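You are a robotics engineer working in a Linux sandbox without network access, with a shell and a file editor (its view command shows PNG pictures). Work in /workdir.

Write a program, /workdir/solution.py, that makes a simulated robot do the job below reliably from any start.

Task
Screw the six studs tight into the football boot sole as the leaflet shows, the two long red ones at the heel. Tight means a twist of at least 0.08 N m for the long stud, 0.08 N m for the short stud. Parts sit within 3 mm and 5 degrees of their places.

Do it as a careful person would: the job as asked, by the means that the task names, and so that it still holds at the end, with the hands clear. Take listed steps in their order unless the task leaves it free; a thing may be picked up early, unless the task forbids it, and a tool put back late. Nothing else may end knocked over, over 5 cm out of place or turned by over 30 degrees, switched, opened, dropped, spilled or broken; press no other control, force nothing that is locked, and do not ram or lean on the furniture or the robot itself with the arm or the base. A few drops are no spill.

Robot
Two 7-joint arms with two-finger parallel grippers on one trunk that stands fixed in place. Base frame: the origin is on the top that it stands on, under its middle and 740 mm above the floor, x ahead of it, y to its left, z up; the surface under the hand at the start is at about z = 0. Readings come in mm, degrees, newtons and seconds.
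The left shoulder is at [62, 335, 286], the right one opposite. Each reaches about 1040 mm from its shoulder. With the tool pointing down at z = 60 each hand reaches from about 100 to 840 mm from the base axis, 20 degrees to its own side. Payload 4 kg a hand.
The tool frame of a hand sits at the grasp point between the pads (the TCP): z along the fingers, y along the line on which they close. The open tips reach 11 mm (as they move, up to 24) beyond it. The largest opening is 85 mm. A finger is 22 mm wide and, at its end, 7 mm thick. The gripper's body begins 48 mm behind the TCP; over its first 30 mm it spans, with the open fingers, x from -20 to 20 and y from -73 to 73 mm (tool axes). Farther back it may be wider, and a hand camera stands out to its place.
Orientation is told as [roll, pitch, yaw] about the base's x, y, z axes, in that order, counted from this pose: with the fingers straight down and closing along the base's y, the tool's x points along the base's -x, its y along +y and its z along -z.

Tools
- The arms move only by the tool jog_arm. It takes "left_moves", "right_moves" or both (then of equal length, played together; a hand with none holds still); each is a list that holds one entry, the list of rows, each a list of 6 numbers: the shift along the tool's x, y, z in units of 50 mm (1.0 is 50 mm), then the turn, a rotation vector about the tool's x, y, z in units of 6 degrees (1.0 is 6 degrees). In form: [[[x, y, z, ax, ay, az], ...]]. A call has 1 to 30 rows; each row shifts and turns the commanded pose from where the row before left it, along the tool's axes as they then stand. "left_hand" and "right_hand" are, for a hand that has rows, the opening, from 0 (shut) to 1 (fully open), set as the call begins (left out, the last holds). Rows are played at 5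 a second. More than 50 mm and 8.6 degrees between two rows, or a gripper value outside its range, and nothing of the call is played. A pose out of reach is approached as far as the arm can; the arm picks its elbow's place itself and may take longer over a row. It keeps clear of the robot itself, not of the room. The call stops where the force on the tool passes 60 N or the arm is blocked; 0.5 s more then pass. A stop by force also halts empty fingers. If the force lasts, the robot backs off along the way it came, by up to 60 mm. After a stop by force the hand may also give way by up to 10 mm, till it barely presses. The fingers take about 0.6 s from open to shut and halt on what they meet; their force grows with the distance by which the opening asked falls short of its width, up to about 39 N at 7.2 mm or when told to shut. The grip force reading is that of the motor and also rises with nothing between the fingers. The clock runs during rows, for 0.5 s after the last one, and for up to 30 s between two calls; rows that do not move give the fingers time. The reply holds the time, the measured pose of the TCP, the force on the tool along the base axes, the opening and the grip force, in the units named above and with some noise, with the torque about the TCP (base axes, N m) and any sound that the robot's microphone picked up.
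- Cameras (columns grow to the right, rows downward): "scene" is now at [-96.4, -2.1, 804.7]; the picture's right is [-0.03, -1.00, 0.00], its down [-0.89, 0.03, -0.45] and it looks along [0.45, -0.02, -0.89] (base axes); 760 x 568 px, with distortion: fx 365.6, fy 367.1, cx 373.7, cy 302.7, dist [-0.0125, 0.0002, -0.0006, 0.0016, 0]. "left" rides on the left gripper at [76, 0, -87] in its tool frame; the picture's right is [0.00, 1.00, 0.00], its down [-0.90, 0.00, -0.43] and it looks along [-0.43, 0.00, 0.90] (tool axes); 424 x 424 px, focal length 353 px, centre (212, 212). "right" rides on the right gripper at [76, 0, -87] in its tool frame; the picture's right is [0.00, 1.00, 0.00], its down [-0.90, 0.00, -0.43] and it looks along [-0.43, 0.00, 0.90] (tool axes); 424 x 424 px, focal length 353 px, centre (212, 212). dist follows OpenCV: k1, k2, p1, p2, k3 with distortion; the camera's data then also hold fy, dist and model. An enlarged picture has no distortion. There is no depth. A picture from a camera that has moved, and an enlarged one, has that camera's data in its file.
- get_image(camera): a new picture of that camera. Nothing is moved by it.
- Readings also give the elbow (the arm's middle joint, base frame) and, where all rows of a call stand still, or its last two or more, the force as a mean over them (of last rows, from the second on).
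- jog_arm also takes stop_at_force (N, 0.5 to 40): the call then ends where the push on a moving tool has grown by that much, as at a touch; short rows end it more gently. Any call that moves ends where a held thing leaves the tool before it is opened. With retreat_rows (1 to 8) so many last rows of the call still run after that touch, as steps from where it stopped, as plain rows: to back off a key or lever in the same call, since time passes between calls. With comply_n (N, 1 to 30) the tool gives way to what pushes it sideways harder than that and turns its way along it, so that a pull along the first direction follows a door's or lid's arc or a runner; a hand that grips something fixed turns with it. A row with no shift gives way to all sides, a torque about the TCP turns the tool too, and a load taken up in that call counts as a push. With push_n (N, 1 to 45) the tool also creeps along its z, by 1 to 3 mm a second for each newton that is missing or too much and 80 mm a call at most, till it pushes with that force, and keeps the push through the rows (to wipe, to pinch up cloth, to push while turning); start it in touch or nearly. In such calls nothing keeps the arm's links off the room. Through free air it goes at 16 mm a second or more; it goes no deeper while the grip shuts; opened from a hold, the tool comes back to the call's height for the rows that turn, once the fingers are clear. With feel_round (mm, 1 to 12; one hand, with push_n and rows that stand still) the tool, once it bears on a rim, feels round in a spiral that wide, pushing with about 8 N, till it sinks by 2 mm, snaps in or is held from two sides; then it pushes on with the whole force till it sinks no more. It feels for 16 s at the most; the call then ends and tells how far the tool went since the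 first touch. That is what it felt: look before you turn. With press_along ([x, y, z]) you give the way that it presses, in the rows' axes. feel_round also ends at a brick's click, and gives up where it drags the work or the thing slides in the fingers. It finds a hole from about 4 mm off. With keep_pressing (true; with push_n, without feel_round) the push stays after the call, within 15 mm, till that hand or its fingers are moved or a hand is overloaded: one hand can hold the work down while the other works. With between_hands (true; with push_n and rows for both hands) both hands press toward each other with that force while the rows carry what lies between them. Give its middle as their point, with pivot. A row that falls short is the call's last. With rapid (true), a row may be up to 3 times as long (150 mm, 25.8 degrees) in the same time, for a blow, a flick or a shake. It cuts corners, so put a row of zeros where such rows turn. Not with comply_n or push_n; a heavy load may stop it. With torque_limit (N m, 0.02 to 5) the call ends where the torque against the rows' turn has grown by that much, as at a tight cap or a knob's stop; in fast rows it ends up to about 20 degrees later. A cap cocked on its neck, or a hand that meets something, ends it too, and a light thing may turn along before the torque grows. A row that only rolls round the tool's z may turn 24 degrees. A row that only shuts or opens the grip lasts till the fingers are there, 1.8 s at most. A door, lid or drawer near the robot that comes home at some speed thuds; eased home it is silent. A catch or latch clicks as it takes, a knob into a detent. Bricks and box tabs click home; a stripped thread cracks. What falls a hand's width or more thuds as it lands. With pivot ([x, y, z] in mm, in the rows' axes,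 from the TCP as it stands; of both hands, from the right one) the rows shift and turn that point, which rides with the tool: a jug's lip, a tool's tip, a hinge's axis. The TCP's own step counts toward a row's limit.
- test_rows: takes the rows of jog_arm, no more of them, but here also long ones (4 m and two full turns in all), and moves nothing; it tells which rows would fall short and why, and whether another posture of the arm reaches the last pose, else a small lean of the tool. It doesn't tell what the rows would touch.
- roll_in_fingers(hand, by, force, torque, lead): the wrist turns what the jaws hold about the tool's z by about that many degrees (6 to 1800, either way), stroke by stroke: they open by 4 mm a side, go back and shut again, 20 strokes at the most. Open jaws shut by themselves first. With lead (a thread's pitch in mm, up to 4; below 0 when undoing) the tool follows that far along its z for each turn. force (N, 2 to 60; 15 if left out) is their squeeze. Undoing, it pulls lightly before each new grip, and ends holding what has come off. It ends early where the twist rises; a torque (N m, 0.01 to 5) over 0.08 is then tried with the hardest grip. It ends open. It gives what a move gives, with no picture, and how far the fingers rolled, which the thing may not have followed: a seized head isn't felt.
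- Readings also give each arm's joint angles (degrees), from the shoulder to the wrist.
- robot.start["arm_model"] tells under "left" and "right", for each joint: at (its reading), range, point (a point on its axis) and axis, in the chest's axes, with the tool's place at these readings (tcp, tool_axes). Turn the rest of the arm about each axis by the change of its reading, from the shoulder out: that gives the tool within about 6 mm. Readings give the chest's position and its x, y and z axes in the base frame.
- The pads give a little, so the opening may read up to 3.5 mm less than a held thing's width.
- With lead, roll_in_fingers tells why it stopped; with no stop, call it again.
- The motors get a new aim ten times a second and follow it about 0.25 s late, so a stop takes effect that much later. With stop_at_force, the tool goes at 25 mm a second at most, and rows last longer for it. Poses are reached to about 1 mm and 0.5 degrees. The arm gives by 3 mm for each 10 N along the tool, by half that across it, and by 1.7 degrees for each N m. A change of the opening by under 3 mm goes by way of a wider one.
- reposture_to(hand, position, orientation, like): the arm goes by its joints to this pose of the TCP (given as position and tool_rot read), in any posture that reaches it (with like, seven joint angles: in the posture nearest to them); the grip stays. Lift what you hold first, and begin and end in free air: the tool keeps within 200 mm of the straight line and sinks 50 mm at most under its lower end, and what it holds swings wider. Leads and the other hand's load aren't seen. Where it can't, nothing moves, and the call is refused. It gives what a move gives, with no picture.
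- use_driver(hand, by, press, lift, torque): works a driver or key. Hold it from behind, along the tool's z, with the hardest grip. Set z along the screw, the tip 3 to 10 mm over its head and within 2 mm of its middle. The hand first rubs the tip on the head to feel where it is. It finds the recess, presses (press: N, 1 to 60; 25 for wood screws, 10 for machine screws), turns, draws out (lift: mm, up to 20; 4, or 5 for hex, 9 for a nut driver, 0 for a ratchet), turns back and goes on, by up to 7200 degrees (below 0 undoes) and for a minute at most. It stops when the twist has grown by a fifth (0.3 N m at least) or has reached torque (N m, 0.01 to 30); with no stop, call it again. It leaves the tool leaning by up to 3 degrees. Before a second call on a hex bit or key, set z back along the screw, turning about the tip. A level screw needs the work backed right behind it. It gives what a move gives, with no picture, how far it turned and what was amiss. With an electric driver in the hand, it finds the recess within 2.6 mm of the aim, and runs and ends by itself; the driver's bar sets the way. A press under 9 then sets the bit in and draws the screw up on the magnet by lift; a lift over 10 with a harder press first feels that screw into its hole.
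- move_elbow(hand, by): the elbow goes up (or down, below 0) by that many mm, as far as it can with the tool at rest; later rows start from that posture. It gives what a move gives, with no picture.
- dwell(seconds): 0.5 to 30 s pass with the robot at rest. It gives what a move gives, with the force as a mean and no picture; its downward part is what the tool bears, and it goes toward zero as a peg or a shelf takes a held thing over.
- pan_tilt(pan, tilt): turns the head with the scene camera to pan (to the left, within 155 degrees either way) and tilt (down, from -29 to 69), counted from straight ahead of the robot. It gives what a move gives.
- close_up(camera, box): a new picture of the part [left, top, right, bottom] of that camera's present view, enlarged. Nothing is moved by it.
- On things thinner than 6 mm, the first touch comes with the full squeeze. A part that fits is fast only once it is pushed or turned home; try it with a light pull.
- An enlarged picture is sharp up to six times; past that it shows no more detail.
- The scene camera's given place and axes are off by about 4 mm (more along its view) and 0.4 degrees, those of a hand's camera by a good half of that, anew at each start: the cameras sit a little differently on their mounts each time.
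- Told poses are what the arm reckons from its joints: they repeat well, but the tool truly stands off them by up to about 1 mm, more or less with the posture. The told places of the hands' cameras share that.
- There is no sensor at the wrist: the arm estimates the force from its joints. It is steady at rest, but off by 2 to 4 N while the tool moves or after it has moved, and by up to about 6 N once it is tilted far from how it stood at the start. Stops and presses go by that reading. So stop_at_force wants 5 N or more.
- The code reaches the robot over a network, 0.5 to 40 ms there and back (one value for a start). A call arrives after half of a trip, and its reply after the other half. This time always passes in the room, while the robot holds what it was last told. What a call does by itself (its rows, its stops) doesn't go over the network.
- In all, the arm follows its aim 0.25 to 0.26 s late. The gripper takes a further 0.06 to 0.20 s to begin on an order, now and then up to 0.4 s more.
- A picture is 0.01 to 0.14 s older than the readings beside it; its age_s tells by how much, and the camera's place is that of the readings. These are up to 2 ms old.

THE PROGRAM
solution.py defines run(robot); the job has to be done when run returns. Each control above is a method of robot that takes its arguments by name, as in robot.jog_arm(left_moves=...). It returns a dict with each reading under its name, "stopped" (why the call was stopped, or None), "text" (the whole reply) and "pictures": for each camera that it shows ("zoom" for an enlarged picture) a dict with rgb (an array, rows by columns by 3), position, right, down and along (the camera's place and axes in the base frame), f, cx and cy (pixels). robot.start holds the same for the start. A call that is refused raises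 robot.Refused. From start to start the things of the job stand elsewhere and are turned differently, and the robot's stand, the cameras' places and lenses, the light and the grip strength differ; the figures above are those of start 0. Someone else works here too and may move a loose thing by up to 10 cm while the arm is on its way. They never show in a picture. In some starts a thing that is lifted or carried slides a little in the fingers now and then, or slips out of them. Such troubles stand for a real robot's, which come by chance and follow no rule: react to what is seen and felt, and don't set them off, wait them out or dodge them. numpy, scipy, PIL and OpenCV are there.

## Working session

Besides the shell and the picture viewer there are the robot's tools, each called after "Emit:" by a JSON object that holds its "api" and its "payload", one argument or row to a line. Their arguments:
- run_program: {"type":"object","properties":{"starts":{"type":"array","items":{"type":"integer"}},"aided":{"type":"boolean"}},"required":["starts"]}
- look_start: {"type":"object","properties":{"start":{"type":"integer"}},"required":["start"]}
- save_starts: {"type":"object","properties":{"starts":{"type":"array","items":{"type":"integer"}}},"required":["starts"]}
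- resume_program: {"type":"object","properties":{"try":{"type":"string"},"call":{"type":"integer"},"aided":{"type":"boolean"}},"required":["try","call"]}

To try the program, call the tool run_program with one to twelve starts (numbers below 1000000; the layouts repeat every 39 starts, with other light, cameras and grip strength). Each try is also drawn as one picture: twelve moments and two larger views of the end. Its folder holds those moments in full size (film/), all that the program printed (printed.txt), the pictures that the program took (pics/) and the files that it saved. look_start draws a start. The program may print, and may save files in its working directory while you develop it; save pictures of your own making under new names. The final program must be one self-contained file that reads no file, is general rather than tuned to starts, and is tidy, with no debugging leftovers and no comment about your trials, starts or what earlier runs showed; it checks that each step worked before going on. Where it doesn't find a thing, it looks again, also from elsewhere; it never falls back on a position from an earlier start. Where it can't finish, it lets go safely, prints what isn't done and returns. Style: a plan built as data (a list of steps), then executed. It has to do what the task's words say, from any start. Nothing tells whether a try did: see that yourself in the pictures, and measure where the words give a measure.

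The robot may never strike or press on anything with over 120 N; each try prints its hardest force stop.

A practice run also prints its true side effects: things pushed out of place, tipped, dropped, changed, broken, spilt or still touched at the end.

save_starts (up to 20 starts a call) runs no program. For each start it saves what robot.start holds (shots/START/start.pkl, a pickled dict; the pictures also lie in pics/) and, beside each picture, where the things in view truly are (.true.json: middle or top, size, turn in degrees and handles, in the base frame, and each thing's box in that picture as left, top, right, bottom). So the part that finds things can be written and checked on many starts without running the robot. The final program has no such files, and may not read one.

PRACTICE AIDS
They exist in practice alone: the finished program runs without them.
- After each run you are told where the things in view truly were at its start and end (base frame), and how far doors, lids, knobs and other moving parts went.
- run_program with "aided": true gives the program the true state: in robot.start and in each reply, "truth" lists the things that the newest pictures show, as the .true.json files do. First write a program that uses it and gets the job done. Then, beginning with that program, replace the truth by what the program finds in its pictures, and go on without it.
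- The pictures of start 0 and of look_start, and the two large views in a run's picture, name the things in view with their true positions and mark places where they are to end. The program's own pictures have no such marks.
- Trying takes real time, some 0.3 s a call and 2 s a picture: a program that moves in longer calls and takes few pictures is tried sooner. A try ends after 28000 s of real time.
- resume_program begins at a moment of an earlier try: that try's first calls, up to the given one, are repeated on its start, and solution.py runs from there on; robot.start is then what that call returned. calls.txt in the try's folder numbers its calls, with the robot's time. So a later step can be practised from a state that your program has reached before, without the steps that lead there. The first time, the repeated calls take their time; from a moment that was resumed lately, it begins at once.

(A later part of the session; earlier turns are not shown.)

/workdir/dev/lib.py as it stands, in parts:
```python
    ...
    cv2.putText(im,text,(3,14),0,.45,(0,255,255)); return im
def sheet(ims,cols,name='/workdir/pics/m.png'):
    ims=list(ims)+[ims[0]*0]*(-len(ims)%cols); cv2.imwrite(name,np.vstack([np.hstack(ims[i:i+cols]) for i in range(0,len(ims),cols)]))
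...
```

Emit:
{"api": "run_program", "payload": {
  "starts": [112,113,114,115,116,117,118,119,120,121,122,123]
}}

```text
start 112: the program ran to its end; ended at 1626 s after 432 calls; force stops 0; side effects: none; picture: runs/023_start112/film.png
truly, at the start (base frame, mm): boot sole middle [288.0, 30.0, 29.0], turned -151.0 degrees; long stud middle [297.0, -352.0, 21.0], turned 163.0 degrees; long stud middle [246.0, 422.0, 12.0], turned -102.0 degrees; short stud middle [319.0, 219.0, 19.0], turned -170.0 degrees; short stud middle [243.0, -246.0, 10.0], turned -127.0 degrees; short stud middle [385.0, 265.0, 10.0], turned -117.0 degrees; short stud middle [238.0, -447.0, 18.0], turned 108.0 degrees; studding leaflet middle [562.0, 199.0, 133.0], turned -92.0 degrees; second stud board middle [255.0, -410.0, 11.0], turned -99.0 degrees; stud board middle [241.0, 270.0, 11.0], turned -93.0 degrees
truly, at the end (base frame, mm): boot sole middle [287.0, 30.0, 29.0], turned -151.0 degrees; long stud middle [384.0, 61.0, 65.0], turned -79.0 degrees; long stud middle [365.0, 97.0, 65.0], turned 150.0 degrees; short stud middle [241.0, 42.0, 62.0], turned -130.0 degrees; short stud middle [268.0, -7.0, 62.0], turned -81.0 degrees; short stud middle [197.0, 11.0, 62.0], turned 130.0 degrees; short stud middle [226.0, -41.0, 62.0], turned 130.0 degrees
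All six studs are tight.

start 113: the program ran to its end; ended at 1836 s after 531 calls; force stops 0; side effects: none; picture: runs/023_start113/film.png
truly, at the start (base frame, mm): boot sole middle [220.0, 82.0, 29.0], turned -102.0 degrees; long stud middle [376.0, -314.0, 12.0], turned -98.0 degrees; long stud middle [257.0, 490.0, 12.0], turned -82.0 degrees; short stud middle [153.0, 368.0, 10.0], turned 165.0 degrees; short stud middle [267.0, -219.0, 19.0], turned 122.0 degrees; short stud middle [364.0, 392.0, 10.0], turned -64.0 degrees; short stud middle [251.0, -439.0, 10.0], turned -8.0 degrees; studding leaflet middle [502.0, 318.0, 133.0], turned -87.0 degrees; stud board middle [258.0, 378.0, 11.0], turned -90.0 degrees; second stud board middle [247.0, -297.0, 11.0], turned -83.0 degrees
truly, at the end (base frame, mm): boot sole middle [220.0, 82.0, 29.0], turned -102.0 degrees; long stud middle [260.0, 176.0, 65.0], turned 50.0 degrees; long stud middle [220.0, 184.0, 65.0], turned -70.0 degrees; short stud middle [181.0, 54.0, 62.0], turned 179.0 degrees; short stud middle [176.0, 1.0, 62.0], turned 160.0 degrees; short stud middle [235.0, 43.0, 62.0], turned 151.0 degrees; short stud middle [234.0, -11.0, 62.0], turned -101.0 degrees
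While trying to set in the first heel stud: the stud is not where it was.
While trying to set in the second toe stud: the right arm did not arrive: stopped (right hand): the held thing left the tool; the commanded pose is now the measured one.
All six studs are tight.

start 114: the program ran to its end; ended at 1749 s after 505 calls; force stops 0; side effects: none; picture: runs/023_start114/film.png
truly, at the start (base frame, mm): boot sole middle [317.0, 122.0, 29.0], turned 10.0 degrees; long stud middle [362.0, -250.0, 18.0], turned -165.0 degrees; long stud middle [268.0, 435.0, 21.0], turned -73.0 degrees; short stud middle [359.0, 318.0, 19.0], turned 115.0 degrees; short stud middle [191.0, -267.0, 10.0], turned 18.0 degrees; short stud middle [432.0, 315.0, 9.0], turned 4.0 degrees; short stud middle [193.0, -435.0, 10.0], turned 3.0 degrees; studding leaflet middle [598.0, 259.0, 133.0], turned -96.0 degrees; second stud board middle [366.0, -256.0, 11.0], turned -76.0 degrees; stud board middle [331.0, 370.0, 11.0], turned -111.0 degrees
truly, at the end (base frame, mm): boot sole middle [317.0, 122.0, 29.0], turned 10.0 degrees; long stud middle [215.0, 124.0, 65.0], turned -20.0 degrees; long stud middle [222.0, 84.0, 65.0], turned -160.0 degrees; short stud middle [348.0, 150.0, 62.0], turned 41.0 degrees; short stud middle [398.0, 168.0, 62.0], turned 110.0 degrees; short stud middle [408.0, 110.0, 62.0], turned 90.0 degrees; short stud middle [357.0, 95.0, 62.0], turned -10.0 degrees
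While trying to set in the second heel stud: the stud slid in the fingers.
All six studs are tight.

start 115: the program ran to its end; ended at 1902 s after 562 calls; force stops 0; side effects: none; picture: runs/023_start115/film.png
truly, at the start (base frame, mm): boot sole middle [200.0, -33.0, 29.0], turned 74.0 degrees; long stud middle [385.0, -401.0, 12.0], turned 23.0 degrees; long stud middle [192.0, 411.0, 12.0], turned 63.0 degrees; short stud middle [119.0, 225.0, 9.0], turned 53.0 degrees; short stud middle [302.0, -403.0, 18.0], turned 106.0 degrees; short stud middle [248.0, 259.0, 19.0], turned -26.0 degrees; short stud middle [287.0, -588.0, 9.0], turned -133.0 degrees; second stud board middle [260.0, -430.0, 11.0], turned -93.0 degrees; studding leaflet middle [509.0, 232.0, 133.0], turned -98.0 degrees
truly, at the end (base frame, mm): boot sole middle [200.0, -33.0, 29.0], turned 74.0 degrees; long stud middle [193.0, -135.0, 65.0], turned 108.0 degrees; long stud middle [154.0, -124.0, 65.0], turned -161.0 degrees; short stud middle [250.0, 44.0, 62.0], turned 150.0 degrees; short stud middle [241.0, -9.0, 62.0], turned 30.0 degrees; short stud middle [188.0, 6.0, 62.0], turned -10.0 degrees; short stud middle [193.0, 60.0, 62.0], turned -100.0 degrees
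While trying to set in the first toe stud: the stud is not where it was.
While trying to set in the first toe stud: the stud is not where it was.
All six studs are tight.

start 116: the program ran to its end; ended at 1790 s after 508 calls; force stops 0; side effects: none; picture: runs/023_start116/film.png
truly, at the start (base frame, mm): boot sole middle [244.0, 160.0, 29.0], turned -81.0 degrees; long stud middle [363.0, -196.0, 12.0], turned 65.0 degrees; short stud middle [241.0, 469.0, 19.0], turned -84.0 degrees; short stud middle [305.0, -152.0, 19.0], turned 158.0 degrees; short stud middle [306.0, 510.0, 18.0], turned 75.0 degrees; short stud middle [218.0, -317.0, 10.0], turned 59.0 degrees; studding leaflet middle [524.0, 393.0, 133.0], turned -93.0 degrees; stud board middle [261.0, 479.0, 11.0], turned -97.0 degrees; second stud board middle [248.0, -202.0, 11.0], turned -90.0 degrees
truly, at the end (base frame, mm): boot sole middle [244.0, 160.0, 29.0], turned -81.0 degrees; long stud middle [208.0, 256.0, 65.0], turned 160.0 degrees; long stud middle [248.0, 262.0, 65.0], turned 99.0 degrees; short stud middle [289.0, 78.0, 62.0], turned -101.0 degrees; short stud middle [231.0, 69.0, 62.0], turned 101.0 degrees; short stud middle [272.0, 129.0, 62.0], turned -60.0 degrees; short stud middle [217.0, 121.0, 62.0], turned -20.0 degrees
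All six studs are tight.

start 117: the program ran to its end; ended at 1772 s after 508 calls; force stops 0; side effects: none; picture: runs/023_start117/film.png
truly, at the start (base frame, mm): boot sole middle [306.0, 57.0, 29.0], turned 20.0 degrees; long stud middle [352.0, -445.0, 18.0], turned 177.0 degrees; long stud middle [250.0, 368.0, 21.0], turned -10.0 degrees; short stud middle [185.0, 207.0, 10.0], turned 174.0 degrees; short stud middle [187.0, -286.0, 10.0], turned -131.0 degrees; short stud middle [371.0, 269.0, 19.0], turned -104.0 degrees; short stud middle [224.0, -459.0, 19.0], turned -175.0 degrees; studding leaflet middle [620.0, 177.0, 133.0], turned -92.0 degrees; second stud board middle [310.0, -401.0, 11.0], turned -91.0 degrees; stud board middle [323.0, 298.0, 11.0], turned -87.0 degrees
truly, at the end (base frame, mm): boot sole middle [306.0, 55.0, 29.0], turned 20.0 degrees; long stud middle [219.0, 1.0, 65.0], turned 80.0 degrees; long stud middle [205.0, 39.0, 65.0], turned 13.0 degrees; short stud middle [349.0, 37.0, 62.0], turned 171.0 degrees; short stud middle [377.0, 116.0, 62.0], turned -130.0 degrees; short stud middle [330.0, 89.0, 62.0], turned -170.0 degrees; short stud middle [397.0, 61.0, 62.0], turned 50.0 degrees
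While trying to set in the first toe stud: the right arm did not arrive: stopped (right hand): the held thing left the tool; the commanded pose is now the measured one.
While trying to set in the second toe stud: the right arm did not arrive: stopped (right hand): the held thing left the tool; the commanded pose is now the measured one.
All six studs are tight.

start 118: the program ran to its end; ended at 1900 s after 571 calls; force stops 0; side effects: none; picture: runs/023_start118/film.png
truly, at the start (base frame, mm): boot sole middle [243.0, 131.0, 29.0], turned 166.0 degrees; long stud middle [373.0, -326.0, 18.0], turned -53.0 degrees; long stud middle [230.0, 473.0, 21.0], turned -24.0 degrees; short stud middle [286.0, 300.0, 9.0], turned -38.0 degrees; short stud middle [182.0, -152.0, 10.0], turned -151.0 degrees; short stud middle [443.0, 429.0, 10.0], turned 156.0 degrees; short stud middle [165.0, -319.0, 10.0], turned -93.0 degrees; studding leaflet middle [622.0, 415.0, 133.0], turned -93.0 degrees; stud board middle [298.0, 445.0, 11.0], turned -95.0 degrees; second stud board middle [339.0, -298.0, 11.0], turned -57.0 degrees
truly, at the end (base frame, mm): boot sole middle [243.0, 131.0, 29.0], turned 165.0 degrees; long stud middle [336.0, 87.0, 65.0], turned -27.0 degrees; long stud middle [346.0, 126.0, 65.0], turned -140.0 degrees; short stud middle [218.0, 171.0, 62.0], turned 120.0 degrees; short stud middle [150.0, 122.0, 62.0], turned 10.0 degrees; short stud middle [204.0, 118.0, 62.0], turned 50.0 degrees; short stud middle [165.0, 179.0, 62.0], turned -130.0 degrees
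While trying to set in the first heel stud: the stud is not where it was.
While trying to set in the second heel stud: the right arm did not arrive: stopped (right hand): the held thing left the tool; the commanded pose is now the measured one.
While trying to set in the first toe stud: the left arm did not arrive: stopped (left hand): the held thing left the tool; the commanded pose is now the measured one.
While trying to set in the first toe stud: the left arm did not arrive: stopped (left hand): the held thing left the tool; the commanded pose is now the measured one.
All six studs are tight.

start 119: the program ran to its end; ended at 1904 s after 564 calls; force stops 0; side effects: none; picture: runs/023_start119/film.png
truly, at the start (base frame, mm): boot sole middle [205.0, 116.0, 29.0], turned -73.0 degrees; long stud middle [431.0, -261.0, 12.0], turned -128.0 degrees; long stud middle [328.0, 553.0, 9.0], turned 70.0 degrees; short stud middle [305.0, 363.0, 10.0], turned -31.0 degrees; short stud middle [309.0, -226.0, 19.0], turned -96.0 degrees; short stud middle [395.0, 432.0, 19.0], turned -91.0 degrees; short stud middle [335.0, -360.0, 10.0], turned -148.0 degrees; studding leaflet middle [632.0, 404.0, 133.0], turned -89.0 degrees; stud board middle [393.0, 414.0, 11.0], turned -68.0 degrees; second stud board middle [302.0, -250.0, 11.0], turned -88.0 degrees
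truly, at the end (base frame, mm): boot sole middle [205.0, 116.0, 29.0], turned -73.0 degrees; long stud middle [156.0, 206.0, 65.0], turned -60.0 degrees; long stud middle [194.0, 218.0, 65.0], turned 130.0 degrees; short stud middle [184.0, 74.0, 62.0], turned -51.0 degrees; short stud middle [237.0, 90.0, 62.0], turned -130.0 degrees; short stud middle [205.0, 25.0, 62.0], turned 120.0 degrees; short stud middle [261.0, 42.0, 62.0], turned -80.0 degrees
While trying to set in the second heel stud: the right arm did not arrive: stopped (right hand): the held thing left the tool; the commanded pose is now the measured one.
While trying to set in the second heel stud: the right arm did not arrive: stopped (right hand): the held thing left the tool; the commanded pose is now the measured one.
While trying to set in the first toe stud: the stud is not where it was.
All six studs are tight.

start 120: the program ran to its end; ended at 1620 s after 440 calls; force stops 0; side effects: none; picture: runs/023_start120/film.png
truly, at the start (base frame, mm): boot sole middle [280.0, 159.0, 29.0], turned 83.0 degrees; long stud middle [301.0, -202.0, 28.0], turned 162.0 degrees; short stud middle [202.0, 384.0, 19.0], turned -138.0 degrees; short stud middle [114.0, -171.0, 10.0], turned 169.0 degrees; short stud middle [367.0, 530.0, 10.0], turned -137.0 degrees; short stud middle [109.0, -226.0, 10.0], turned 130.0 degrees; studding leaflet middle [547.0, 352.0, 133.0], turned -99.0 degrees; second stud board middle [263.0, -189.0, 11.0], turned -108.0 degrees; stud board middle [233.0, 469.0, 11.0], turned -96.0 degrees
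truly, at the end (base frame, mm): boot sole middle [279.0, 159.0, 29.0], turned 83.0 degrees; long stud middle [247.0, 62.0, 65.0], turned 165.0 degrees; long stud middle [287.0, 57.0, 65.0], turned 146.0 degrees; short stud middle [258.0, 250.0, 62.0], turned -120.0 degrees; short stud middle [260.0, 196.0, 62.0], turned 140.0 degrees; short stud middle [316.0, 189.0, 62.0], turned -140.0 degrees; short stud middle [316.0, 243.0, 62.0], turned 131.0 degrees
All six studs are tight.

start 121: the program ran to its end; ended at 1652 s after 440 calls; force stops 0; side effects: none; picture: runs/023_start121/film.png
truly, at the start (base frame, mm): boot sole middle [232.0, 112.0, 29.0], turned 157.0 degrees; long stud middle [303.0, -170.0, 28.0], turned 175.0 degrees; short stud middle [120.0, -165.0, 10.0], turned -107.0 degrees; short stud middle [317.0, 471.0, 19.0], turned -104.0 degrees; short stud middle [161.0, -183.0, 10.0], turned 140.0 degrees; studding leaflet middle [538.0, 460.0, 133.0], turned -96.0 degrees; stud board middle [270.0, 433.0, 11.0], turned -91.0 degrees; second stud board middle [263.0, -166.0, 11.0], turned -95.0 degrees
truly, at the end (base frame, mm): boot sole middle [232.0, 112.0, 29.0], turned 157.0 degrees; long stud middle [316.0, 54.0, 65.0], turned -150.0 degrees; long stud middle [332.0, 92.0, 65.0], turned 90.0 degrees; short stud middle [162.0, 172.0, 62.0], turned 90.0 degrees; short stud middle [139.0, 118.0, 62.0], turned -142.0 degrees; short stud middle [191.0, 105.0, 62.0], turned 129.0 degrees; short stud middle [213.0, 156.0, 62.0], turned 120.0 degrees
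All six studs are tight.

start 122: the program ran to its end; ended at 1804 s after 541 calls; force stops 0; side effects: none; picture: runs/023_start122/film.png
truly, at the start (base frame, mm): boot sole middle [258.0, 100.0, 29.0], turned -175.0 degrees; long stud middle [368.0, -337.0, 12.0], turned -144.0 degrees; long stud middle [275.0, 500.0, 12.0], turned 71.0 degrees; short stud middle [207.0, 283.0, 19.0], turned 88.0 degrees; short stud middle [235.0, -180.0, 10.0], turned -137.0 degrees; short stud middle [264.0, 411.0, 19.0], turned -10.0 degrees; short stud middle [294.0, -393.0, 19.0], turned -62.0 degrees; studding leaflet middle [542.0, 300.0, 133.0], turned -83.0 degrees; stud board middle [220.0, 370.0, 11.0], turned -87.0 degrees; second stud board middle [246.0, -306.0, 11.0], turned -90.0 degrees
truly, at the end (base frame, mm): boot sole middle [258.0, 100.0, 29.0], turned -175.0 degrees; long stud middle [360.0, 89.0, 65.0], turned 140.0 degrees; long stud middle [357.0, 130.0, 65.0], turned -10.0 degrees; short stud middle [226.0, 75.0, 62.0], turned 110.0 degrees; short stud middle [174.0, 61.0, 62.0], turned -110.0 degrees; short stud middle [221.0, 130.0, 62.0], turned 11.0 degrees; short stud middle [169.0, 119.0, 62.0], turned -50.0 degrees
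While trying to set in the second heel stud: the right arm did not arrive: stopped (right hand): the held thing left the tool; the commanded pose is now the measured one.
While trying to set in the second heel stud: the right hand was stopped: stopped in row 5 (right hand): the held thing left the tool; the commanded pose is now the measured one.
While trying to set in the first toe stud: the left arm did not arrive: stopped (left hand): the held thing left the tool; the commanded pose is now the measured one.
All six studs are tight.

start 123: the program ran to its end; ended at 1700 s after 480 calls; force stops 0; side effects: none; picture: runs/023_start123/film.png
truly, at the start (base frame, mm): boot sole middle [238.0, 120.0, 29.0], turned -103.0 degrees; long stud middle [329.0, -267.0, 21.0], turned -109.0 degrees; short stud middle [190.0, 312.0, 10.0], turned 25.0 degrees; short stud middle [300.0, -116.0, 18.0], turned -161.0 degrees; short stud middle [131.0, -276.0, 10.0], turned 45.0 degrees; studding leaflet middle [557.0, 393.0, 133.0], turned -95.0 degrees; stud board middle [227.0, 500.0, 11.0], turned -116.0 degrees; second stud board middle [281.0, -197.0, 11.0], turned -108.0 degrees
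truly, at the end (base frame, mm): boot sole middle [238.0, 120.0, 29.0], turned -103.0 degrees; long stud middle [239.0, 222.0, 65.0], turned -130.0 degrees; long stud middle [279.0, 213.0, 65.0], turned 40.0 degrees; short stud middle [198.0, 93.0, 62.0], turned 66.0 degrees; short stud middle [193.0, 40.0, 62.0], turned -160.0 degrees; short stud middle [253.0, 81.0, 62.0], turned -10.0 degrees; short stud middle [250.0, 27.0, 62.0], turned 40.0 degrees
While trying to set in the second middle stud: the stud is not where it was.
All six studs are tight.
```

Emit:
{"api": "run_program", "payload": {
  "starts": [124,125,126,127,128,129,130,131,132,133,134,135]
}}

```text
start 124: the program ran to its end; ended at 1933 s after 568 calls; force stops 0; side effects: none; picture: runs/024_start124/film.png
truly, at the start (base frame, mm): boot sole middle [205.0, 194.0, 29.0], turned 90.0 degrees; long stud middle [222.0, -95.0, 21.0], turned 151.0 degrees; short stud middle [164.0, -25.0, 10.0], turned -146.0 degrees; short stud middle [249.0, 508.0, 10.0], turned 28.0 degrees; short stud middle [61.0, -176.0, 10.0], turned -30.0 degrees; studding leaflet middle [447.0, 423.0, 133.0], turned -100.0 degrees; stud board middle [144.0, 516.0, 11.0], turned -108.0 degrees; second stud board middle [216.0, -177.0, 11.0], turned -88.0 degrees
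truly, at the end (base frame, mm): boot sole middle [205.0, 194.0, 29.0], turned 90.0 degrees; long stud middle [186.0, 93.0, 65.0], turned 0.0 degrees; long stud middle [226.0, 93.0, 65.0], turned 70.0 degrees; short stud middle [237.0, 229.0, 62.0], turned -110.0 degrees; short stud middle [231.0, 282.0, 62.0], turned 170.0 degrees; short stud middle [172.0, 281.0, 62.0], turned 20.0 degrees; short stud middle [182.0, 228.0, 62.0], turned -50.0 degrees
While trying to set in the second heel stud: the stud is not where it was.
All six studs are tight.

start 125: the program ran to its end; ended at 1649 s after 445 calls; force stops 0; side effects: none; picture: runs/024_start125/film.png
truly, at the start (base frame, mm): boot sole middle [344.0, 66.0, 29.0], turned -173.0 degrees; long stud middle [373.0, -322.0, 21.0], turned 69.0 degrees; long stud middle [227.0, 399.0, 21.0], turned -62.0 degrees; short stud middle [164.0, 311.0, 10.0], turned 42.0 degrees; short stud middle [184.0, -302.0, 10.0], turned 152.0 degrees; short stud middle [306.0, 334.0, 19.0], turned -35.0 degrees; short stud middle [195.0, -367.0, 10.0], turned 116.0 degrees; second stud board middle [298.0, -352.0, 11.0], turned -90.0 degrees; studding leaflet middle [616.0, 255.0, 133.0], turned -89.0 degrees; stud board middle [300.0, 315.0, 11.0], turned -96.0 degrees
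truly, at the end (base frame, mm): boot sole middle [343.0, 66.0, 29.0], turned -173.0 degrees; long stud middle [445.0, 58.0, 65.0], turned 140.0 degrees; long stud middle [440.0, 98.0, 65.0], turned -140.0 degrees; short stud middle [260.0, 23.0, 62.0], turned 80.0 degrees; short stud middle [253.0, 82.0, 62.0], turned 111.0 degrees; short stud middle [305.0, 94.0, 62.0], turned -11.0 degrees; short stud middle [311.0, 39.0, 62.0], turned -120.0 degrees
All six studs are tight.

start 126: the program ran to its end; ended at 1686 s after 454 calls; force stops 0; side effects: none; picture: runs/024_start126/film.png
truly, at the start (base frame, mm): boot sole middle [272.0, 96.0, 29.0], turned -7.0 degrees; long stud middle [333.0, -337.0, 21.0], turned 71.0 degrees; long stud middle [260.0, 429.0, 18.0], turned -130.0 degrees; short stud middle [272.0, 306.0, 19.0], turned 43.0 degrees; short stud middle [266.0, -230.0, 19.0], turned 147.0 degrees; short stud middle [392.0, 346.0, 10.0], turned -89.0 degrees; short stud middle [213.0, -404.0, 19.0], turned -38.0 degrees; studding leaflet middle [557.0, 282.0, 133.0], turned -92.0 degrees; second stud board middle [273.0, -312.0, 11.0], turned -73.0 degrees; stud board middle [257.0, 409.0, 11.0], turned -103.0 degrees
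truly, at the end (base frame, mm): boot sole middle [272.0, 96.0, 29.0], turned -7.0 degrees; long stud middle [175.0, 128.0, 65.0], turned 160.0 degrees; long stud middle [170.0, 88.0, 65.0], turned 100.0 degrees; short stud middle [303.0, 59.0, 62.0], turned 80.0 degrees; short stud middle [356.0, 58.0, 62.0], turned -150.0 degrees; short stud middle [364.0, 116.0, 62.0], turned -170.0 degrees; short stud middle [310.0, 114.0, 62.0], turned -40.0 degrees
All six studs are tight.

start 127: the program ran to its end; ended at 1586 s after 425 calls; force stops 0; side effects: none; picture: runs/024_start127/film.png
truly, at the start (base frame, mm): boot sole middle [349.0, 136.0, 29.0], turned -146.0 degrees; long stud middle [427.0, -250.0, 12.0], turned 73.0 degrees; long stud middle [268.0, 420.0, 21.0], turned -126.0 degrees; short stud middle [176.0, 351.0, 10.0], turned 102.0 degrees; short stud middle [214.0, -227.0, 19.0], turned 73.0 degrees; short stud middle [355.0, 369.0, 19.0], turned -70.0 degrees; short stud middle [336.0, -356.0, 19.0], turned 34.0 degrees; studding leaflet middle [609.0, 408.0, 133.0], turned -89.0 degrees; second stud board middle [293.0, -256.0, 11.0], turned -94.0 degrees; stud board middle [354.0, 410.0, 11.0], turned -79.0 degrees
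truly, at the end (base frame, mm): boot sole middle [349.0, 137.0, 29.0], turned -146.0 degrees; long stud middle [443.0, 176.0, 65.0], turned 30.0 degrees; long stud middle [421.0, 210.0, 65.0], turned -123.0 degrees; short stud middle [294.0, 61.0, 62.0], turned -9.0 degrees; short stud middle [333.0, 99.0, 62.0], turned 150.0 degrees; short stud middle [261.0, 111.0, 62.0], turned -110.0 degrees; short stud middle [302.0, 145.0, 62.0], turned 29.0 degrees
All six studs are tight.

start 128: the program ran to its end; ended at 1799 s after 520 calls; force stops 0; side effects: none; picture: runs/024_start128/film.png
truly, at the start (base frame, mm): boot sole middle [247.0, 77.0, 29.0], turned 158.0 degrees; long stud middle [354.0, -177.0, 18.0], turned -148.0 degrees; short stud middle [291.0, 284.0, 9.0], turned 21.0 degrees; short stud middle [251.0, -206.0, 18.0], turned 20.0 degrees; short stud middle [302.0, 418.0, 19.0], turned 148.0 degrees; short stud middle [169.0, -322.0, 10.0], turned -119.0 degrees; studding leaflet middle [606.0, 357.0, 133.0], turned -96.0 degrees; second stud board middle [350.0, -227.0, 11.0], turned -63.0 degrees; stud board middle [308.0, 428.0, 11.0], turned -90.0 degrees
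truly, at the end (base frame, mm): boot sole middle [247.0, 78.0, 29.0], turned 158.0 degrees; long stud middle [333.0, 23.0, 65.0], turned -129.0 degrees; long stud middle [347.0, 60.0, 65.0], turned 50.0 degrees; short stud middle [153.0, 80.0, 62.0], turned 70.0 degrees; short stud middle [175.0, 135.0, 62.0], turned 100.0 degrees; short stud middle [226.0, 121.0, 62.0], turned 140.0 degrees; short stud middle [206.0, 69.0, 62.0], turned -151.0 degrees
While trying to set in the first toe stud: the left hand was stopped: stopped in row 8 (left hand): the force on the tool changed by as much as was asked; the commanded pose now lies on the row's line, as far along as the tool got.
All six studs are tight.

start 129: the program ran to its end; ended at 1670 s after 450 calls; force stops 0; side effects: none; picture: runs/024_start129/film.png
truly, at the start (base frame, mm): boot sole middle [355.0, 62.0, 29.0], turned -14.0 degrees; long stud middle [390.0, -314.0, 12.0], turned 165.0 degrees; long stud middle [352.0, 366.0, 21.0], turned 13.0 degrees; short stud middle [230.0, 216.0, 19.0], turned 141.0 degrees; short stud middle [312.0, -194.0, 10.0], turned 17.0 degrees; short stud middle [440.0, 257.0, 9.0], turned 119.0 degrees; short stud middle [324.0, -388.0, 18.0], turned -121.0 degrees; second stud board middle [298.0, -365.0, 11.0], turned -78.0 degrees; stud board middle [307.0, 290.0, 11.0], turned -94.0 degrees; studding leaflet middle [629.0, 313.0, 133.0], turned -89.0 degrees
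truly, at the end (base frame, mm): boot sole middle [355.0, 62.0, 29.0], turned -14.0 degrees; long stud middle [253.0, 67.0, 65.0], turned -93.0 degrees; long stud middle [263.0, 106.0, 65.0], turned 23.0 degrees; short stud middle [381.0, 22.0, 62.0], turned 140.0 degrees; short stud middle [433.0, 15.0, 62.0], turned -41.0 degrees; short stud middle [394.0, 76.0, 62.0], turned -40.0 degrees; short stud middle [448.0, 72.0, 62.0], turned -30.0 degrees
All six studs are tight.

start 130: the program ran to its end; ended at 1682 s after 457 calls; force stops 0; side effects: none; picture: runs/024_start130/film.png
truly, at the start (base frame, mm): boot sole middle [271.0, 127.0, 29.0], turned -107.0 degrees; long stud middle [301.0, -247.0, 18.0], turned -91.0 degrees; short stud middle [296.0, 353.0, 19.0], turned -77.0 degrees; short stud middle [238.0, -223.0, 19.0], turned -50.0 degrees; short stud middle [370.0, 399.0, 10.0], turned 99.0 degrees; short stud middle [262.0, -355.0, 10.0], turned 156.0 degrees; studding leaflet middle [561.0, 328.0, 133.0], turned -89.0 degrees; second stud board middle [304.0, -246.0, 11.0], turned -92.0 degrees; stud board middle [266.0, 411.0, 11.0], turned -84.0 degrees
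truly, at the end (base frame, mm): boot sole middle [271.0, 127.0, 29.0], turned -108.0 degrees; long stud middle [320.0, 216.0, 65.0], turned -30.0 degrees; long stud middle [281.0, 229.0, 65.0], turned 122.0 degrees; short stud middle [229.0, 104.0, 62.0], turned -70.0 degrees; short stud middle [282.0, 87.0, 62.0], turned -70.0 degrees; short stud middle [275.0, 33.0, 62.0], turned -40.0 degrees; short stud middle [219.0, 51.0, 62.0], turned 79.0 degrees
All six studs are tight.

start 131: the program ran to its end; ended at 1715 s after 464 calls; force stops 0; side effects: none; picture: runs/024_start131/film.png
truly, at the start (base frame, mm): boot sole middle [270.0, 139.0, 29.0], turned -81.0 degrees; long stud middle [306.0, -224.0, 21.0], turned -135.0 degrees; long stud middle [195.0, 568.0, 12.0], turned 167.0 degrees; short stud middle [223.0, 428.0, 9.0], turned -45.0 degrees; short stud middle [283.0, -130.0, 19.0], turned 109.0 degrees; short stud middle [313.0, 552.0, 19.0], turned 147.0 degrees; short stud middle [257.0, -273.0, 10.0], turned -159.0 degrees; stud board middle [331.0, 557.0, 11.0], turned -102.0 degrees; second stud board middle [298.0, -152.0, 11.0], turned -90.0 degrees
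truly, at the end (base frame, mm): boot sole middle [270.0, 139.0, 29.0], turned -81.0 degrees; long stud middle [234.0, 235.0, 65.0], turned -156.0 degrees; long stud middle [274.0, 241.0, 65.0], turned 150.0 degrees; short stud middle [298.0, 108.0, 62.0], turned -160.0 degrees; short stud middle [316.0, 57.0, 62.0], turned 51.0 degrees; short stud middle [243.0, 100.0, 62.0], turned 81.0 degrees; short stud middle [257.0, 48.0, 62.0], turned 160.0 degrees
All six studs are tight.

start 132: the program ran to its end; ended at 1764 s after 506 calls; force stops 0; side effects: none; picture: runs/024_start132/film.png
truly, at the start (base frame, mm): boot sole middle [243.0, -40.0, 29.0], turned 14.0 degrees; long stud middle [428.0, -432.0, 12.0], turned -81.0 degrees; long stud middle [215.0, 355.0, 12.0], turned -166.0 degrees; short stud middle [211.0, 136.0, 19.0], turned 144.0 degrees; short stud middle [252.0, -322.0, 10.0], turned 42.0 degrees; short stud middle [299.0, 188.0, 19.0], turned -102.0 degrees; studding leaflet middle [588.0, 113.0, 133.0], turned -96.0 degrees; second stud board middle [296.0, -463.0, 11.0], turned -99.0 degrees
truly, at the end (base frame, mm): boot sole middle [243.0, -40.0, 29.0], turned 14.0 degrees; long stud middle [141.0, -45.0, 65.0], turned -33.0 degrees; long stud middle [150.0, -84.0, 65.0], turned -21.0 degrees; short stud middle [271.0, -10.0, 62.0], turned 120.0 degrees; short stud middle [334.0, -46.0, 62.0], turned -170.0 degrees; short stud middle [320.0, 11.0, 62.0], turned -150.0 degrees; short stud middle [284.0, -64.0, 62.0], turned 10.0 degrees
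While trying to set in the first middle stud: the stud is not where it was.
All six studs are tight.

start 133: the program ran to its end; ended at 1802 s after 537 calls; force stops 0; side effects: none; picture: runs/024_start133/film.png
truly, at the start (base frame, mm): boot sole middle [255.0, 138.0, 29.0], turned -113.0 degrees; long stud middle [424.0, -182.0, 12.0], turned -89.0 degrees; long stud middle [213.0, 614.0, 21.0], turned 33.0 degrees; short stud middle [275.0, 501.0, 18.0], turned 129.0 degrees; short stud middle [387.0, -139.0, 19.0], turned 100.0 degrees; short stud middle [323.0, 574.0, 19.0], turned -61.0 degrees; short stud middle [357.0, -245.0, 19.0], turned 80.0 degrees; stud board middle [255.0, 546.0, 11.0], turned -63.0 degrees; second stud board middle [298.0, -152.0, 11.0], turned -90.0 degrees; studding leaflet middle [557.0, 437.0, 133.0], turned -81.0 degrees
truly, at the end (base frame, mm): boot sole middle [255.0, 138.0, 29.0], turned -113.0 degrees; long stud middle [276.0, 238.0, 65.0], turned -60.0 degrees; long stud middle [313.0, 222.0, 65.0], turned 60.0 degrees; short stud middle [262.0, 97.0, 62.0], turned 101.0 degrees; short stud middle [250.0, 44.0, 62.0], turned 130.0 degrees; short stud middle [211.0, 119.0, 62.0], turned -140.0 degrees; short stud middle [196.0, 68.0, 62.0], turned 130.0 degrees
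While trying to set in the first heel stud: the stud is not where it was.
While trying to set in the second heel stud: the left arm did not arrive: stopped (left hand): the held thing left the tool; the commanded pose is now the measured one.
All six studs are tight.

start 134: the program ran to its end; ended at 1777 s after 507 calls; force stops 0; side effects: none; picture: runs/024_start134/film.png
truly, at the start (base frame, mm): boot sole middle [312.0, 85.0, 29.0], turned 56.0 degrees; long stud middle [387.0, -295.0, 21.0], turned 9.0 degrees; short stud middle [243.0, 285.0, 10.0], turned 51.0 degrees; short stud middle [221.0, -210.0, 19.0], turned -157.0 degrees; short stud middle [363.0, 452.0, 19.0], turned -160.0 degrees; short stud middle [204.0, -373.0, 10.0], turned -137.0 degrees; studding leaflet middle [605.0, 399.0, 133.0], turned -98.0 degrees; second stud board middle [305.0, -234.0, 11.0], turned -92.0 degrees; stud board middle [342.0, 421.0, 11.0], turned -90.0 degrees
truly, at the end (base frame, mm): boot sole middle [311.0, 85.0, 29.0], turned 56.0 degrees; long stud middle [273.0, -10.0, 65.0], turned -160.0 degrees; long stud middle [239.0, 13.0, 65.0], turned 20.0 degrees; short stud middle [358.0, 96.0, 62.0], turned 60.0 degrees; short stud middle [383.0, 143.0, 62.0], turned -150.0 degrees; short stud middle [312.0, 127.0, 62.0], turned 141.0 degrees; short stud middle [334.0, 176.0, 62.0], turned -160.0 degrees
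While trying to set in the first heel stud: the stud is not where it was.
All six studs are tight.

start 135: the program ran to its end; ended at 2503 s after 903 calls; force stops 0; side effects: none; picture: runs/024_start135/film.png
truly, at the start (base frame, mm): boot sole middle [260.0, 172.0, 29.0], turned 153.0 degrees; long stud middle [361.0, -286.0, 12.0], turned 46.0 degrees; short stud middle [167.0, -234.0, 19.0], turned -76.0 degrees; short stud middle [345.0, 477.0, 19.0], turned -47.0 degrees; short stud middle [220.0, -343.0, 19.0], turned 26.0 degrees; studding leaflet middle [550.0, 388.0, 133.0], turned -96.0 degrees; second stud board middle [248.0, -252.0, 11.0], turned -90.0 degrees; stud board middle [268.0, 423.0, 11.0], turned -77.0 degrees
truly, at the end (base frame, mm): boot sole middle [260.0, 171.0, 29.0], turned 152.0 degrees; long stud middle [339.0, 107.0, 65.0], turned 120.0 degrees; long stud middle [358.0, 143.0, 65.0], turned -71.0 degrees; short stud middle [218.0, 167.0, 62.0], turned -89.0 degrees; short stud middle [167.0, 183.0, 62.0], turned -130.0 degrees; short stud middle [244.0, 216.0, 62.0], turned 10.0 degrees; short stud middle [194.0, 235.0, 62.0], turned -50.0 degrees
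While trying to set in the first heel stud: the stud is not where it was.
While trying to set in the first middle stud: the stud is not where it was.
While trying to set in the first middle stud: the left arm did not arrive: stopped (left hand): the held thing left the tool; the commanded pose is now the measured one.
While trying to set in the first middle stud: the left arm did not arrive: stopped (left hand): the held thing left the tool; the commanded pose is now the measured one.
While trying to set in the first middle stud: the left hand was stopped: stopped in row 2 (left hand): the held thing left the tool; the commanded pose is now the measured one.
While trying to set in the second middle stud: the left arm did not arrive: stopped (left hand): the held thing left the tool; the commanded pose is now the measured one.
While trying to set in the second middle stud: the right arm did not arrive: stopped (right hand): the held thing left the tool; the commanded pose is now the measured one.
While trying to set in the second toe stud: the left hand was stopped: stopped in row 4 (left hand): the held thing left the tool; the commanded pose is now the measured one.
All six studs are tight.
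```

Emit:
{"api": "run_program", "payload": {
  "starts": [136,137,138]
}}

```text
start 136: the program ran to its end; ended at 1675 s after 461 calls; force stops 0; side effects: none; picture: runs/025_start136/film.png
truly, at the start (base frame, mm): boot sole middle [233.0, 115.0, 29.0], turned -86.0 degrees; long stud middle [355.0, -284.0, 21.0], turned 55.0 degrees; short stud middle [282.0, 332.0, 19.0], turned -53.0 degrees; short stud middle [161.0, -162.0, 10.0], turned 82.0 degrees; short stud middle [313.0, 396.0, 19.0], turned 118.0 degrees; short stud middle [188.0, -331.0, 10.0], turned 152.0 degrees; studding leaflet middle [606.0, 326.0, 133.0], turned -83.0 degrees; stud board middle [310.0, 411.0, 11.0], turned -94.0 degrees; second stud board middle [322.0, -252.0, 11.0], turned -94.0 degrees
truly, at the end (base frame, mm): boot sole middle [233.0, 115.0, 29.0], turned -86.0 degrees; long stud middle [205.0, 213.0, 65.0], turned 10.0 degrees; long stud middle [245.0, 216.0, 65.0], turned -28.0 degrees; short stud middle [203.0, 78.0, 62.0], turned -60.0 degrees; short stud middle [259.0, 82.0, 62.0], turned 141.0 degrees; short stud middle [272.0, 30.0, 62.0], turned 129.0 degrees; short stud middle [213.0, 25.0, 62.0], turned 90.0 degrees
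All six studs are tight.

start 137: the program ran to its end; ended at 1675 s after 468 calls; force stops 0; side effects: none; picture: runs/025_start137/film.png
truly, at the start (base frame, mm): boot sole middle [300.0, 167.0, 29.0], turned 32.0 degrees; long stud middle [433.0, -229.0, 9.0], turned 41.0 degrees; short stud middle [326.0, 407.0, 19.0], turned 158.0 degrees; short stud middle [217.0, -110.0, 19.0], turned 3.0 degrees; short stud middle [387.0, 476.0, 19.0], turned 129.0 degrees; short stud middle [295.0, -350.0, 9.0], turned -168.0 degrees; studding leaflet middle [578.0, 449.0, 133.0], turned -95.0 degrees; stud board middle [325.0, 424.0, 11.0], turned -84.0 degrees; second stud board middle [298.0, -202.0, 11.0], turned -90.0 degrees
truly, at the end (base frame, mm): boot sole middle [301.0, 167.0, 29.0], turned 33.0 degrees; long stud middle [228.0, 96.0, 65.0], turned 37.0 degrees; long stud middle [206.0, 130.0, 65.0], turned 66.0 degrees; short stud middle [348.0, 159.0, 62.0], turned 159.0 degrees; short stud middle [357.0, 242.0, 62.0], turned 31.0 degrees; short stud middle [318.0, 205.0, 62.0], turned 100.0 degrees; short stud middle [389.0, 192.0, 62.0], turned 170.0 degrees
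All six studs are tight.

start 138: the program ran to its end; ended at 1953 s after 591 calls; force stops 0; side effects: none; picture: runs/025_start138/film.png
truly, at the start (base frame, mm): boot sole middle [225.0, 120.0, 29.0], turned 50.0 degrees; long stud middle [301.0, -356.0, 21.0], turned 160.0 degrees; long stud middle [239.0, 493.0, 18.0], turned -1.0 degrees; short stud middle [142.0, 305.0, 10.0], turned -47.0 degrees; short stud middle [115.0, -254.0, 10.0], turned -61.0 degrees; short stud middle [286.0, 391.0, 19.0], turned -171.0 degrees; short stud middle [234.0, -429.0, 10.0], turned -35.0 degrees; second stud board middle [259.0, -286.0, 11.0], turned -83.0 degrees; studding leaflet middle [537.0, 357.0, 133.0], turned -96.0 degrees; stud board middle [290.0, 404.0, 11.0], turned -86.0 degrees
truly, at the end (base frame, mm): boot sole middle [225.0, 120.0, 29.0], turned 49.0 degrees; long stud middle [176.0, 30.0, 65.0], turned 148.0 degrees; long stud middle [145.0, 56.0, 65.0], turned 139.0 degrees; short stud middle [230.0, 161.0, 62.0], turned -100.0 degrees; short stud middle [302.0, 169.0, 62.0], turned 60.0 degrees; short stud middle [257.0, 207.0, 62.0], turned 139.0 degrees; short stud middle [272.0, 125.0, 62.0], turned -50.0 degrees
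While trying to set in the second middle stud: the stud is not where it was.
While trying to set in the second toe stud: the stud slipped out of the fingers.
All six studs are tight.
```

```bash
cd /workdir; cmp solution.py dev/final_candidate_1.py && echo same; for r in 024_start128 024_start135; do echo $r; grep -n pan_tilt runs/$r/calls.txt | tr '\n' ';'; echo; done; ls runs/024_start128/pics | grep png | tr '\n' ' ' | cut -c1-2500
```

```text
same
024_start128
1:1 1.1 s pan_tilt;10:10 23.1 s pan_tilt;362:362 1249.4 s pan_tilt;
024_start135
1:1 1.3 s pan_tilt;10:10 23.0 s pan_tilt;32:32 61.4 s pan_tilt;221:221 696.7 s pan_tilt;246:246 734.1 s pan_tilt;324:324 896.3 s pan_tilt;376:376 997.9 s pan_tilt;558:558 1497.3 s pan_tilt;583:583 1536.2 s pan_tilt;756:756 2129.1 s pan_tilt;
000_left.png 000_right.png 000_scene.png 002_scene.png 003_zoom.png 004_zoom.png 005_zoom.png 013_scene.png 014_zoom.png 015_zoom.png 016_zoom.png 017_zoom.png 021_zoom.png 027_zoom.png 028_zoom.png 035_zoom.png 041_zoom.png 052_zoom.png 056_zoom.png 057_zoom.png 058_zoom.png 062_zoom.png 068_zoom.png 074_zoom.png 121_zoom.png 128_zoom.png 129_zoom.png 134_zoom.png 140_zoom.png 145_zoom.png 146_zoom.png 147_zoom.png 150_zoom.png 156_zoom.png 161_zoom.png 201_zoom.png 205_zoom.png 206_zoom.png 209_zoom.png 214_zoom.png 220_zoom.png 221_zoom.png 222_zoom.png 225_zoom.png 230_zoom.png 237_zoom.png 275_zoom.png 280_zoom.png 281_zoom.png 288_zoom.png 293_zoom.png 297_zoom.png 298_zoom.png 299_zoom.png 302_zoom.png 307_zoom.png 312_zoom.png 349_zoom.png 353_zoom.png 354_zoom.png 360_zoom.png 365_zoom.png 371_zoom.png 380_zoom.png 381_zoom.png 384_zoom.png 385_zoom.png 391_zoom.png 396_zoom.png 406_zoom.png 411_zoom.png 417_scene.png 418_zoom.png 419_zoom.png 420_zoom.png 421_zoom.png 424_zoom.png 432_zoom.png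 433_zoom.png 437_zoom.png 442_zoom.png 447_zoom.png 451_zoom.png 452_zoom.png 453_zoom.png 456_zoom.png 462_zoom.png 469_zoom.png 504_zoom.png 508_zoom.png 509_zoom.png 513_zoom.png 518_zoom.png 522_zoom.png 523_zoom.png 524_zoom.png 527_zoom.png 532_zoom.png 537_zoom.png 572_zoom.png 
```

```bash
cd /workdir; sed -n 335,362p runs/024_start128/calls.txt | tr '\n' ';'; python - <<'E'
import cv2,numpy as np,glob
def pic(p):
    im=cv2.imread(p); im=(255*(im/255.)**.7).astype(np.uint8); s=380/max(im.shape[:2]); im=cv2.resize(im,None,fx=s,fy=s,interpolation=cv2.INTER_AREA); o=np.zeros((380,380,3),np.uint8); o[:im.shape[0],:im.shape[1]]=im; cv2.putText(o,p.split('/')[-1],(3,14),0,.5,(0,255,255)); return o
ims=[pic(f'/workdir/runs/024_start128/pics/{n}_zoom.png') for n in (385,391,396,406,411,424,432,433)]
cv2.imwrite('/workdir/pics/m.png',np.vstack([np.hstack(ims[:4]),np.hstack(ims[4:])]))
E
python - <<'E'
import glob,re
for grp,ds in (('last ten',[d for d in sorted(glob.glob('/workdir/runs/02[2-5]_start*'))][-10:]),('all',sorted(glob.glob('/workdir/runs/02[2-5]_start*')))):
    drops={};other={}
    for d in ds:
        for l in open(d+'/printed.txt'):
            n=d.split('start')[1]
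            if 'left the tool' in l or 'slipped out' in l: drops[n]=drops.get(n,0)+1
            elif 'While' in l: other.setdefault(l.split('stud: ')[1][:45].strip(),[]).append(n)
    print(grp,len(ds),sum(drops.values()),len(drops),drops,other)
E
```

```text
335 1194.9 s reposture_to;336 1198.9 s reposture_to;337 1201.8 s reposture_to;338 1204.6 s reposture_to;339 1208.1 s jog_arm;340 1208.1 s close_up;341 1210.1 s jog_arm;342 1211.7 s jog_arm;343 1213.2 s jog_arm;344 1214.8 s jog_arm;345 1214.8 s close_up;346 1216.8 s jog_arm;347 1222.3 s reposture_to;348 1224.0 s reposture_to;349 1225.7 s reposture_to;350 1228.4 s reposture_to;351 1230.4 s jog_arm;352 1230.4 s close_up;353 1232.0 s jog_arm;354 1233.3 s reposture_to;355 1235.0 s reposture_to;356 1237.4 s jog_arm;357 1237.4 s close_up;358 1241.8 s jog_arm;359 1243.1 s jog_arm;360 1245.3 s jog_arm;361 1248.4 s reposture_to;362 1249.4 s pan_tilt;last ten 10 8 3 {'133': 1, '135': 6, '138': 1} {'the stud is not where it was.': ['132', '133', '134', '135', '135', '138']}
all 39 29 12 {'101': 5, '103': 3, '105': 1, '110': 1, '113': 1, '117': 2, '118': 3, '119': 2, '122': 3, '133': 1, '135': 6, '138': 1} {'the stud is not where it was.': ['101', '102', '109', '113', '115', '115', '118', '119', '123', '124', '132', '133', '134', '135', '135', '138'], 'the stud slid in the fingers.': ['114'], 'the left hand was stopped: stopped in row 8 (': ['128']}
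```

View /workdir/pics/m.png

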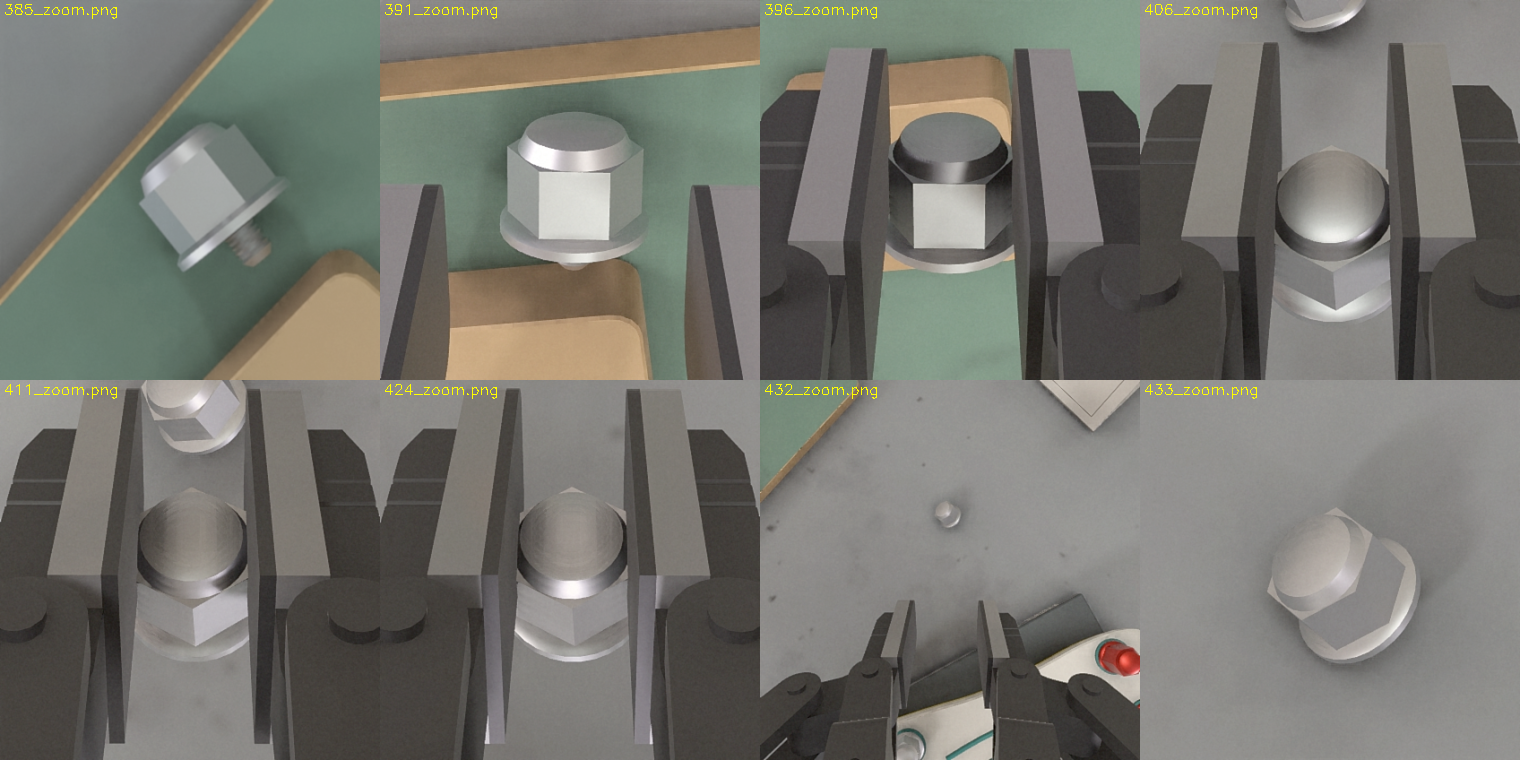

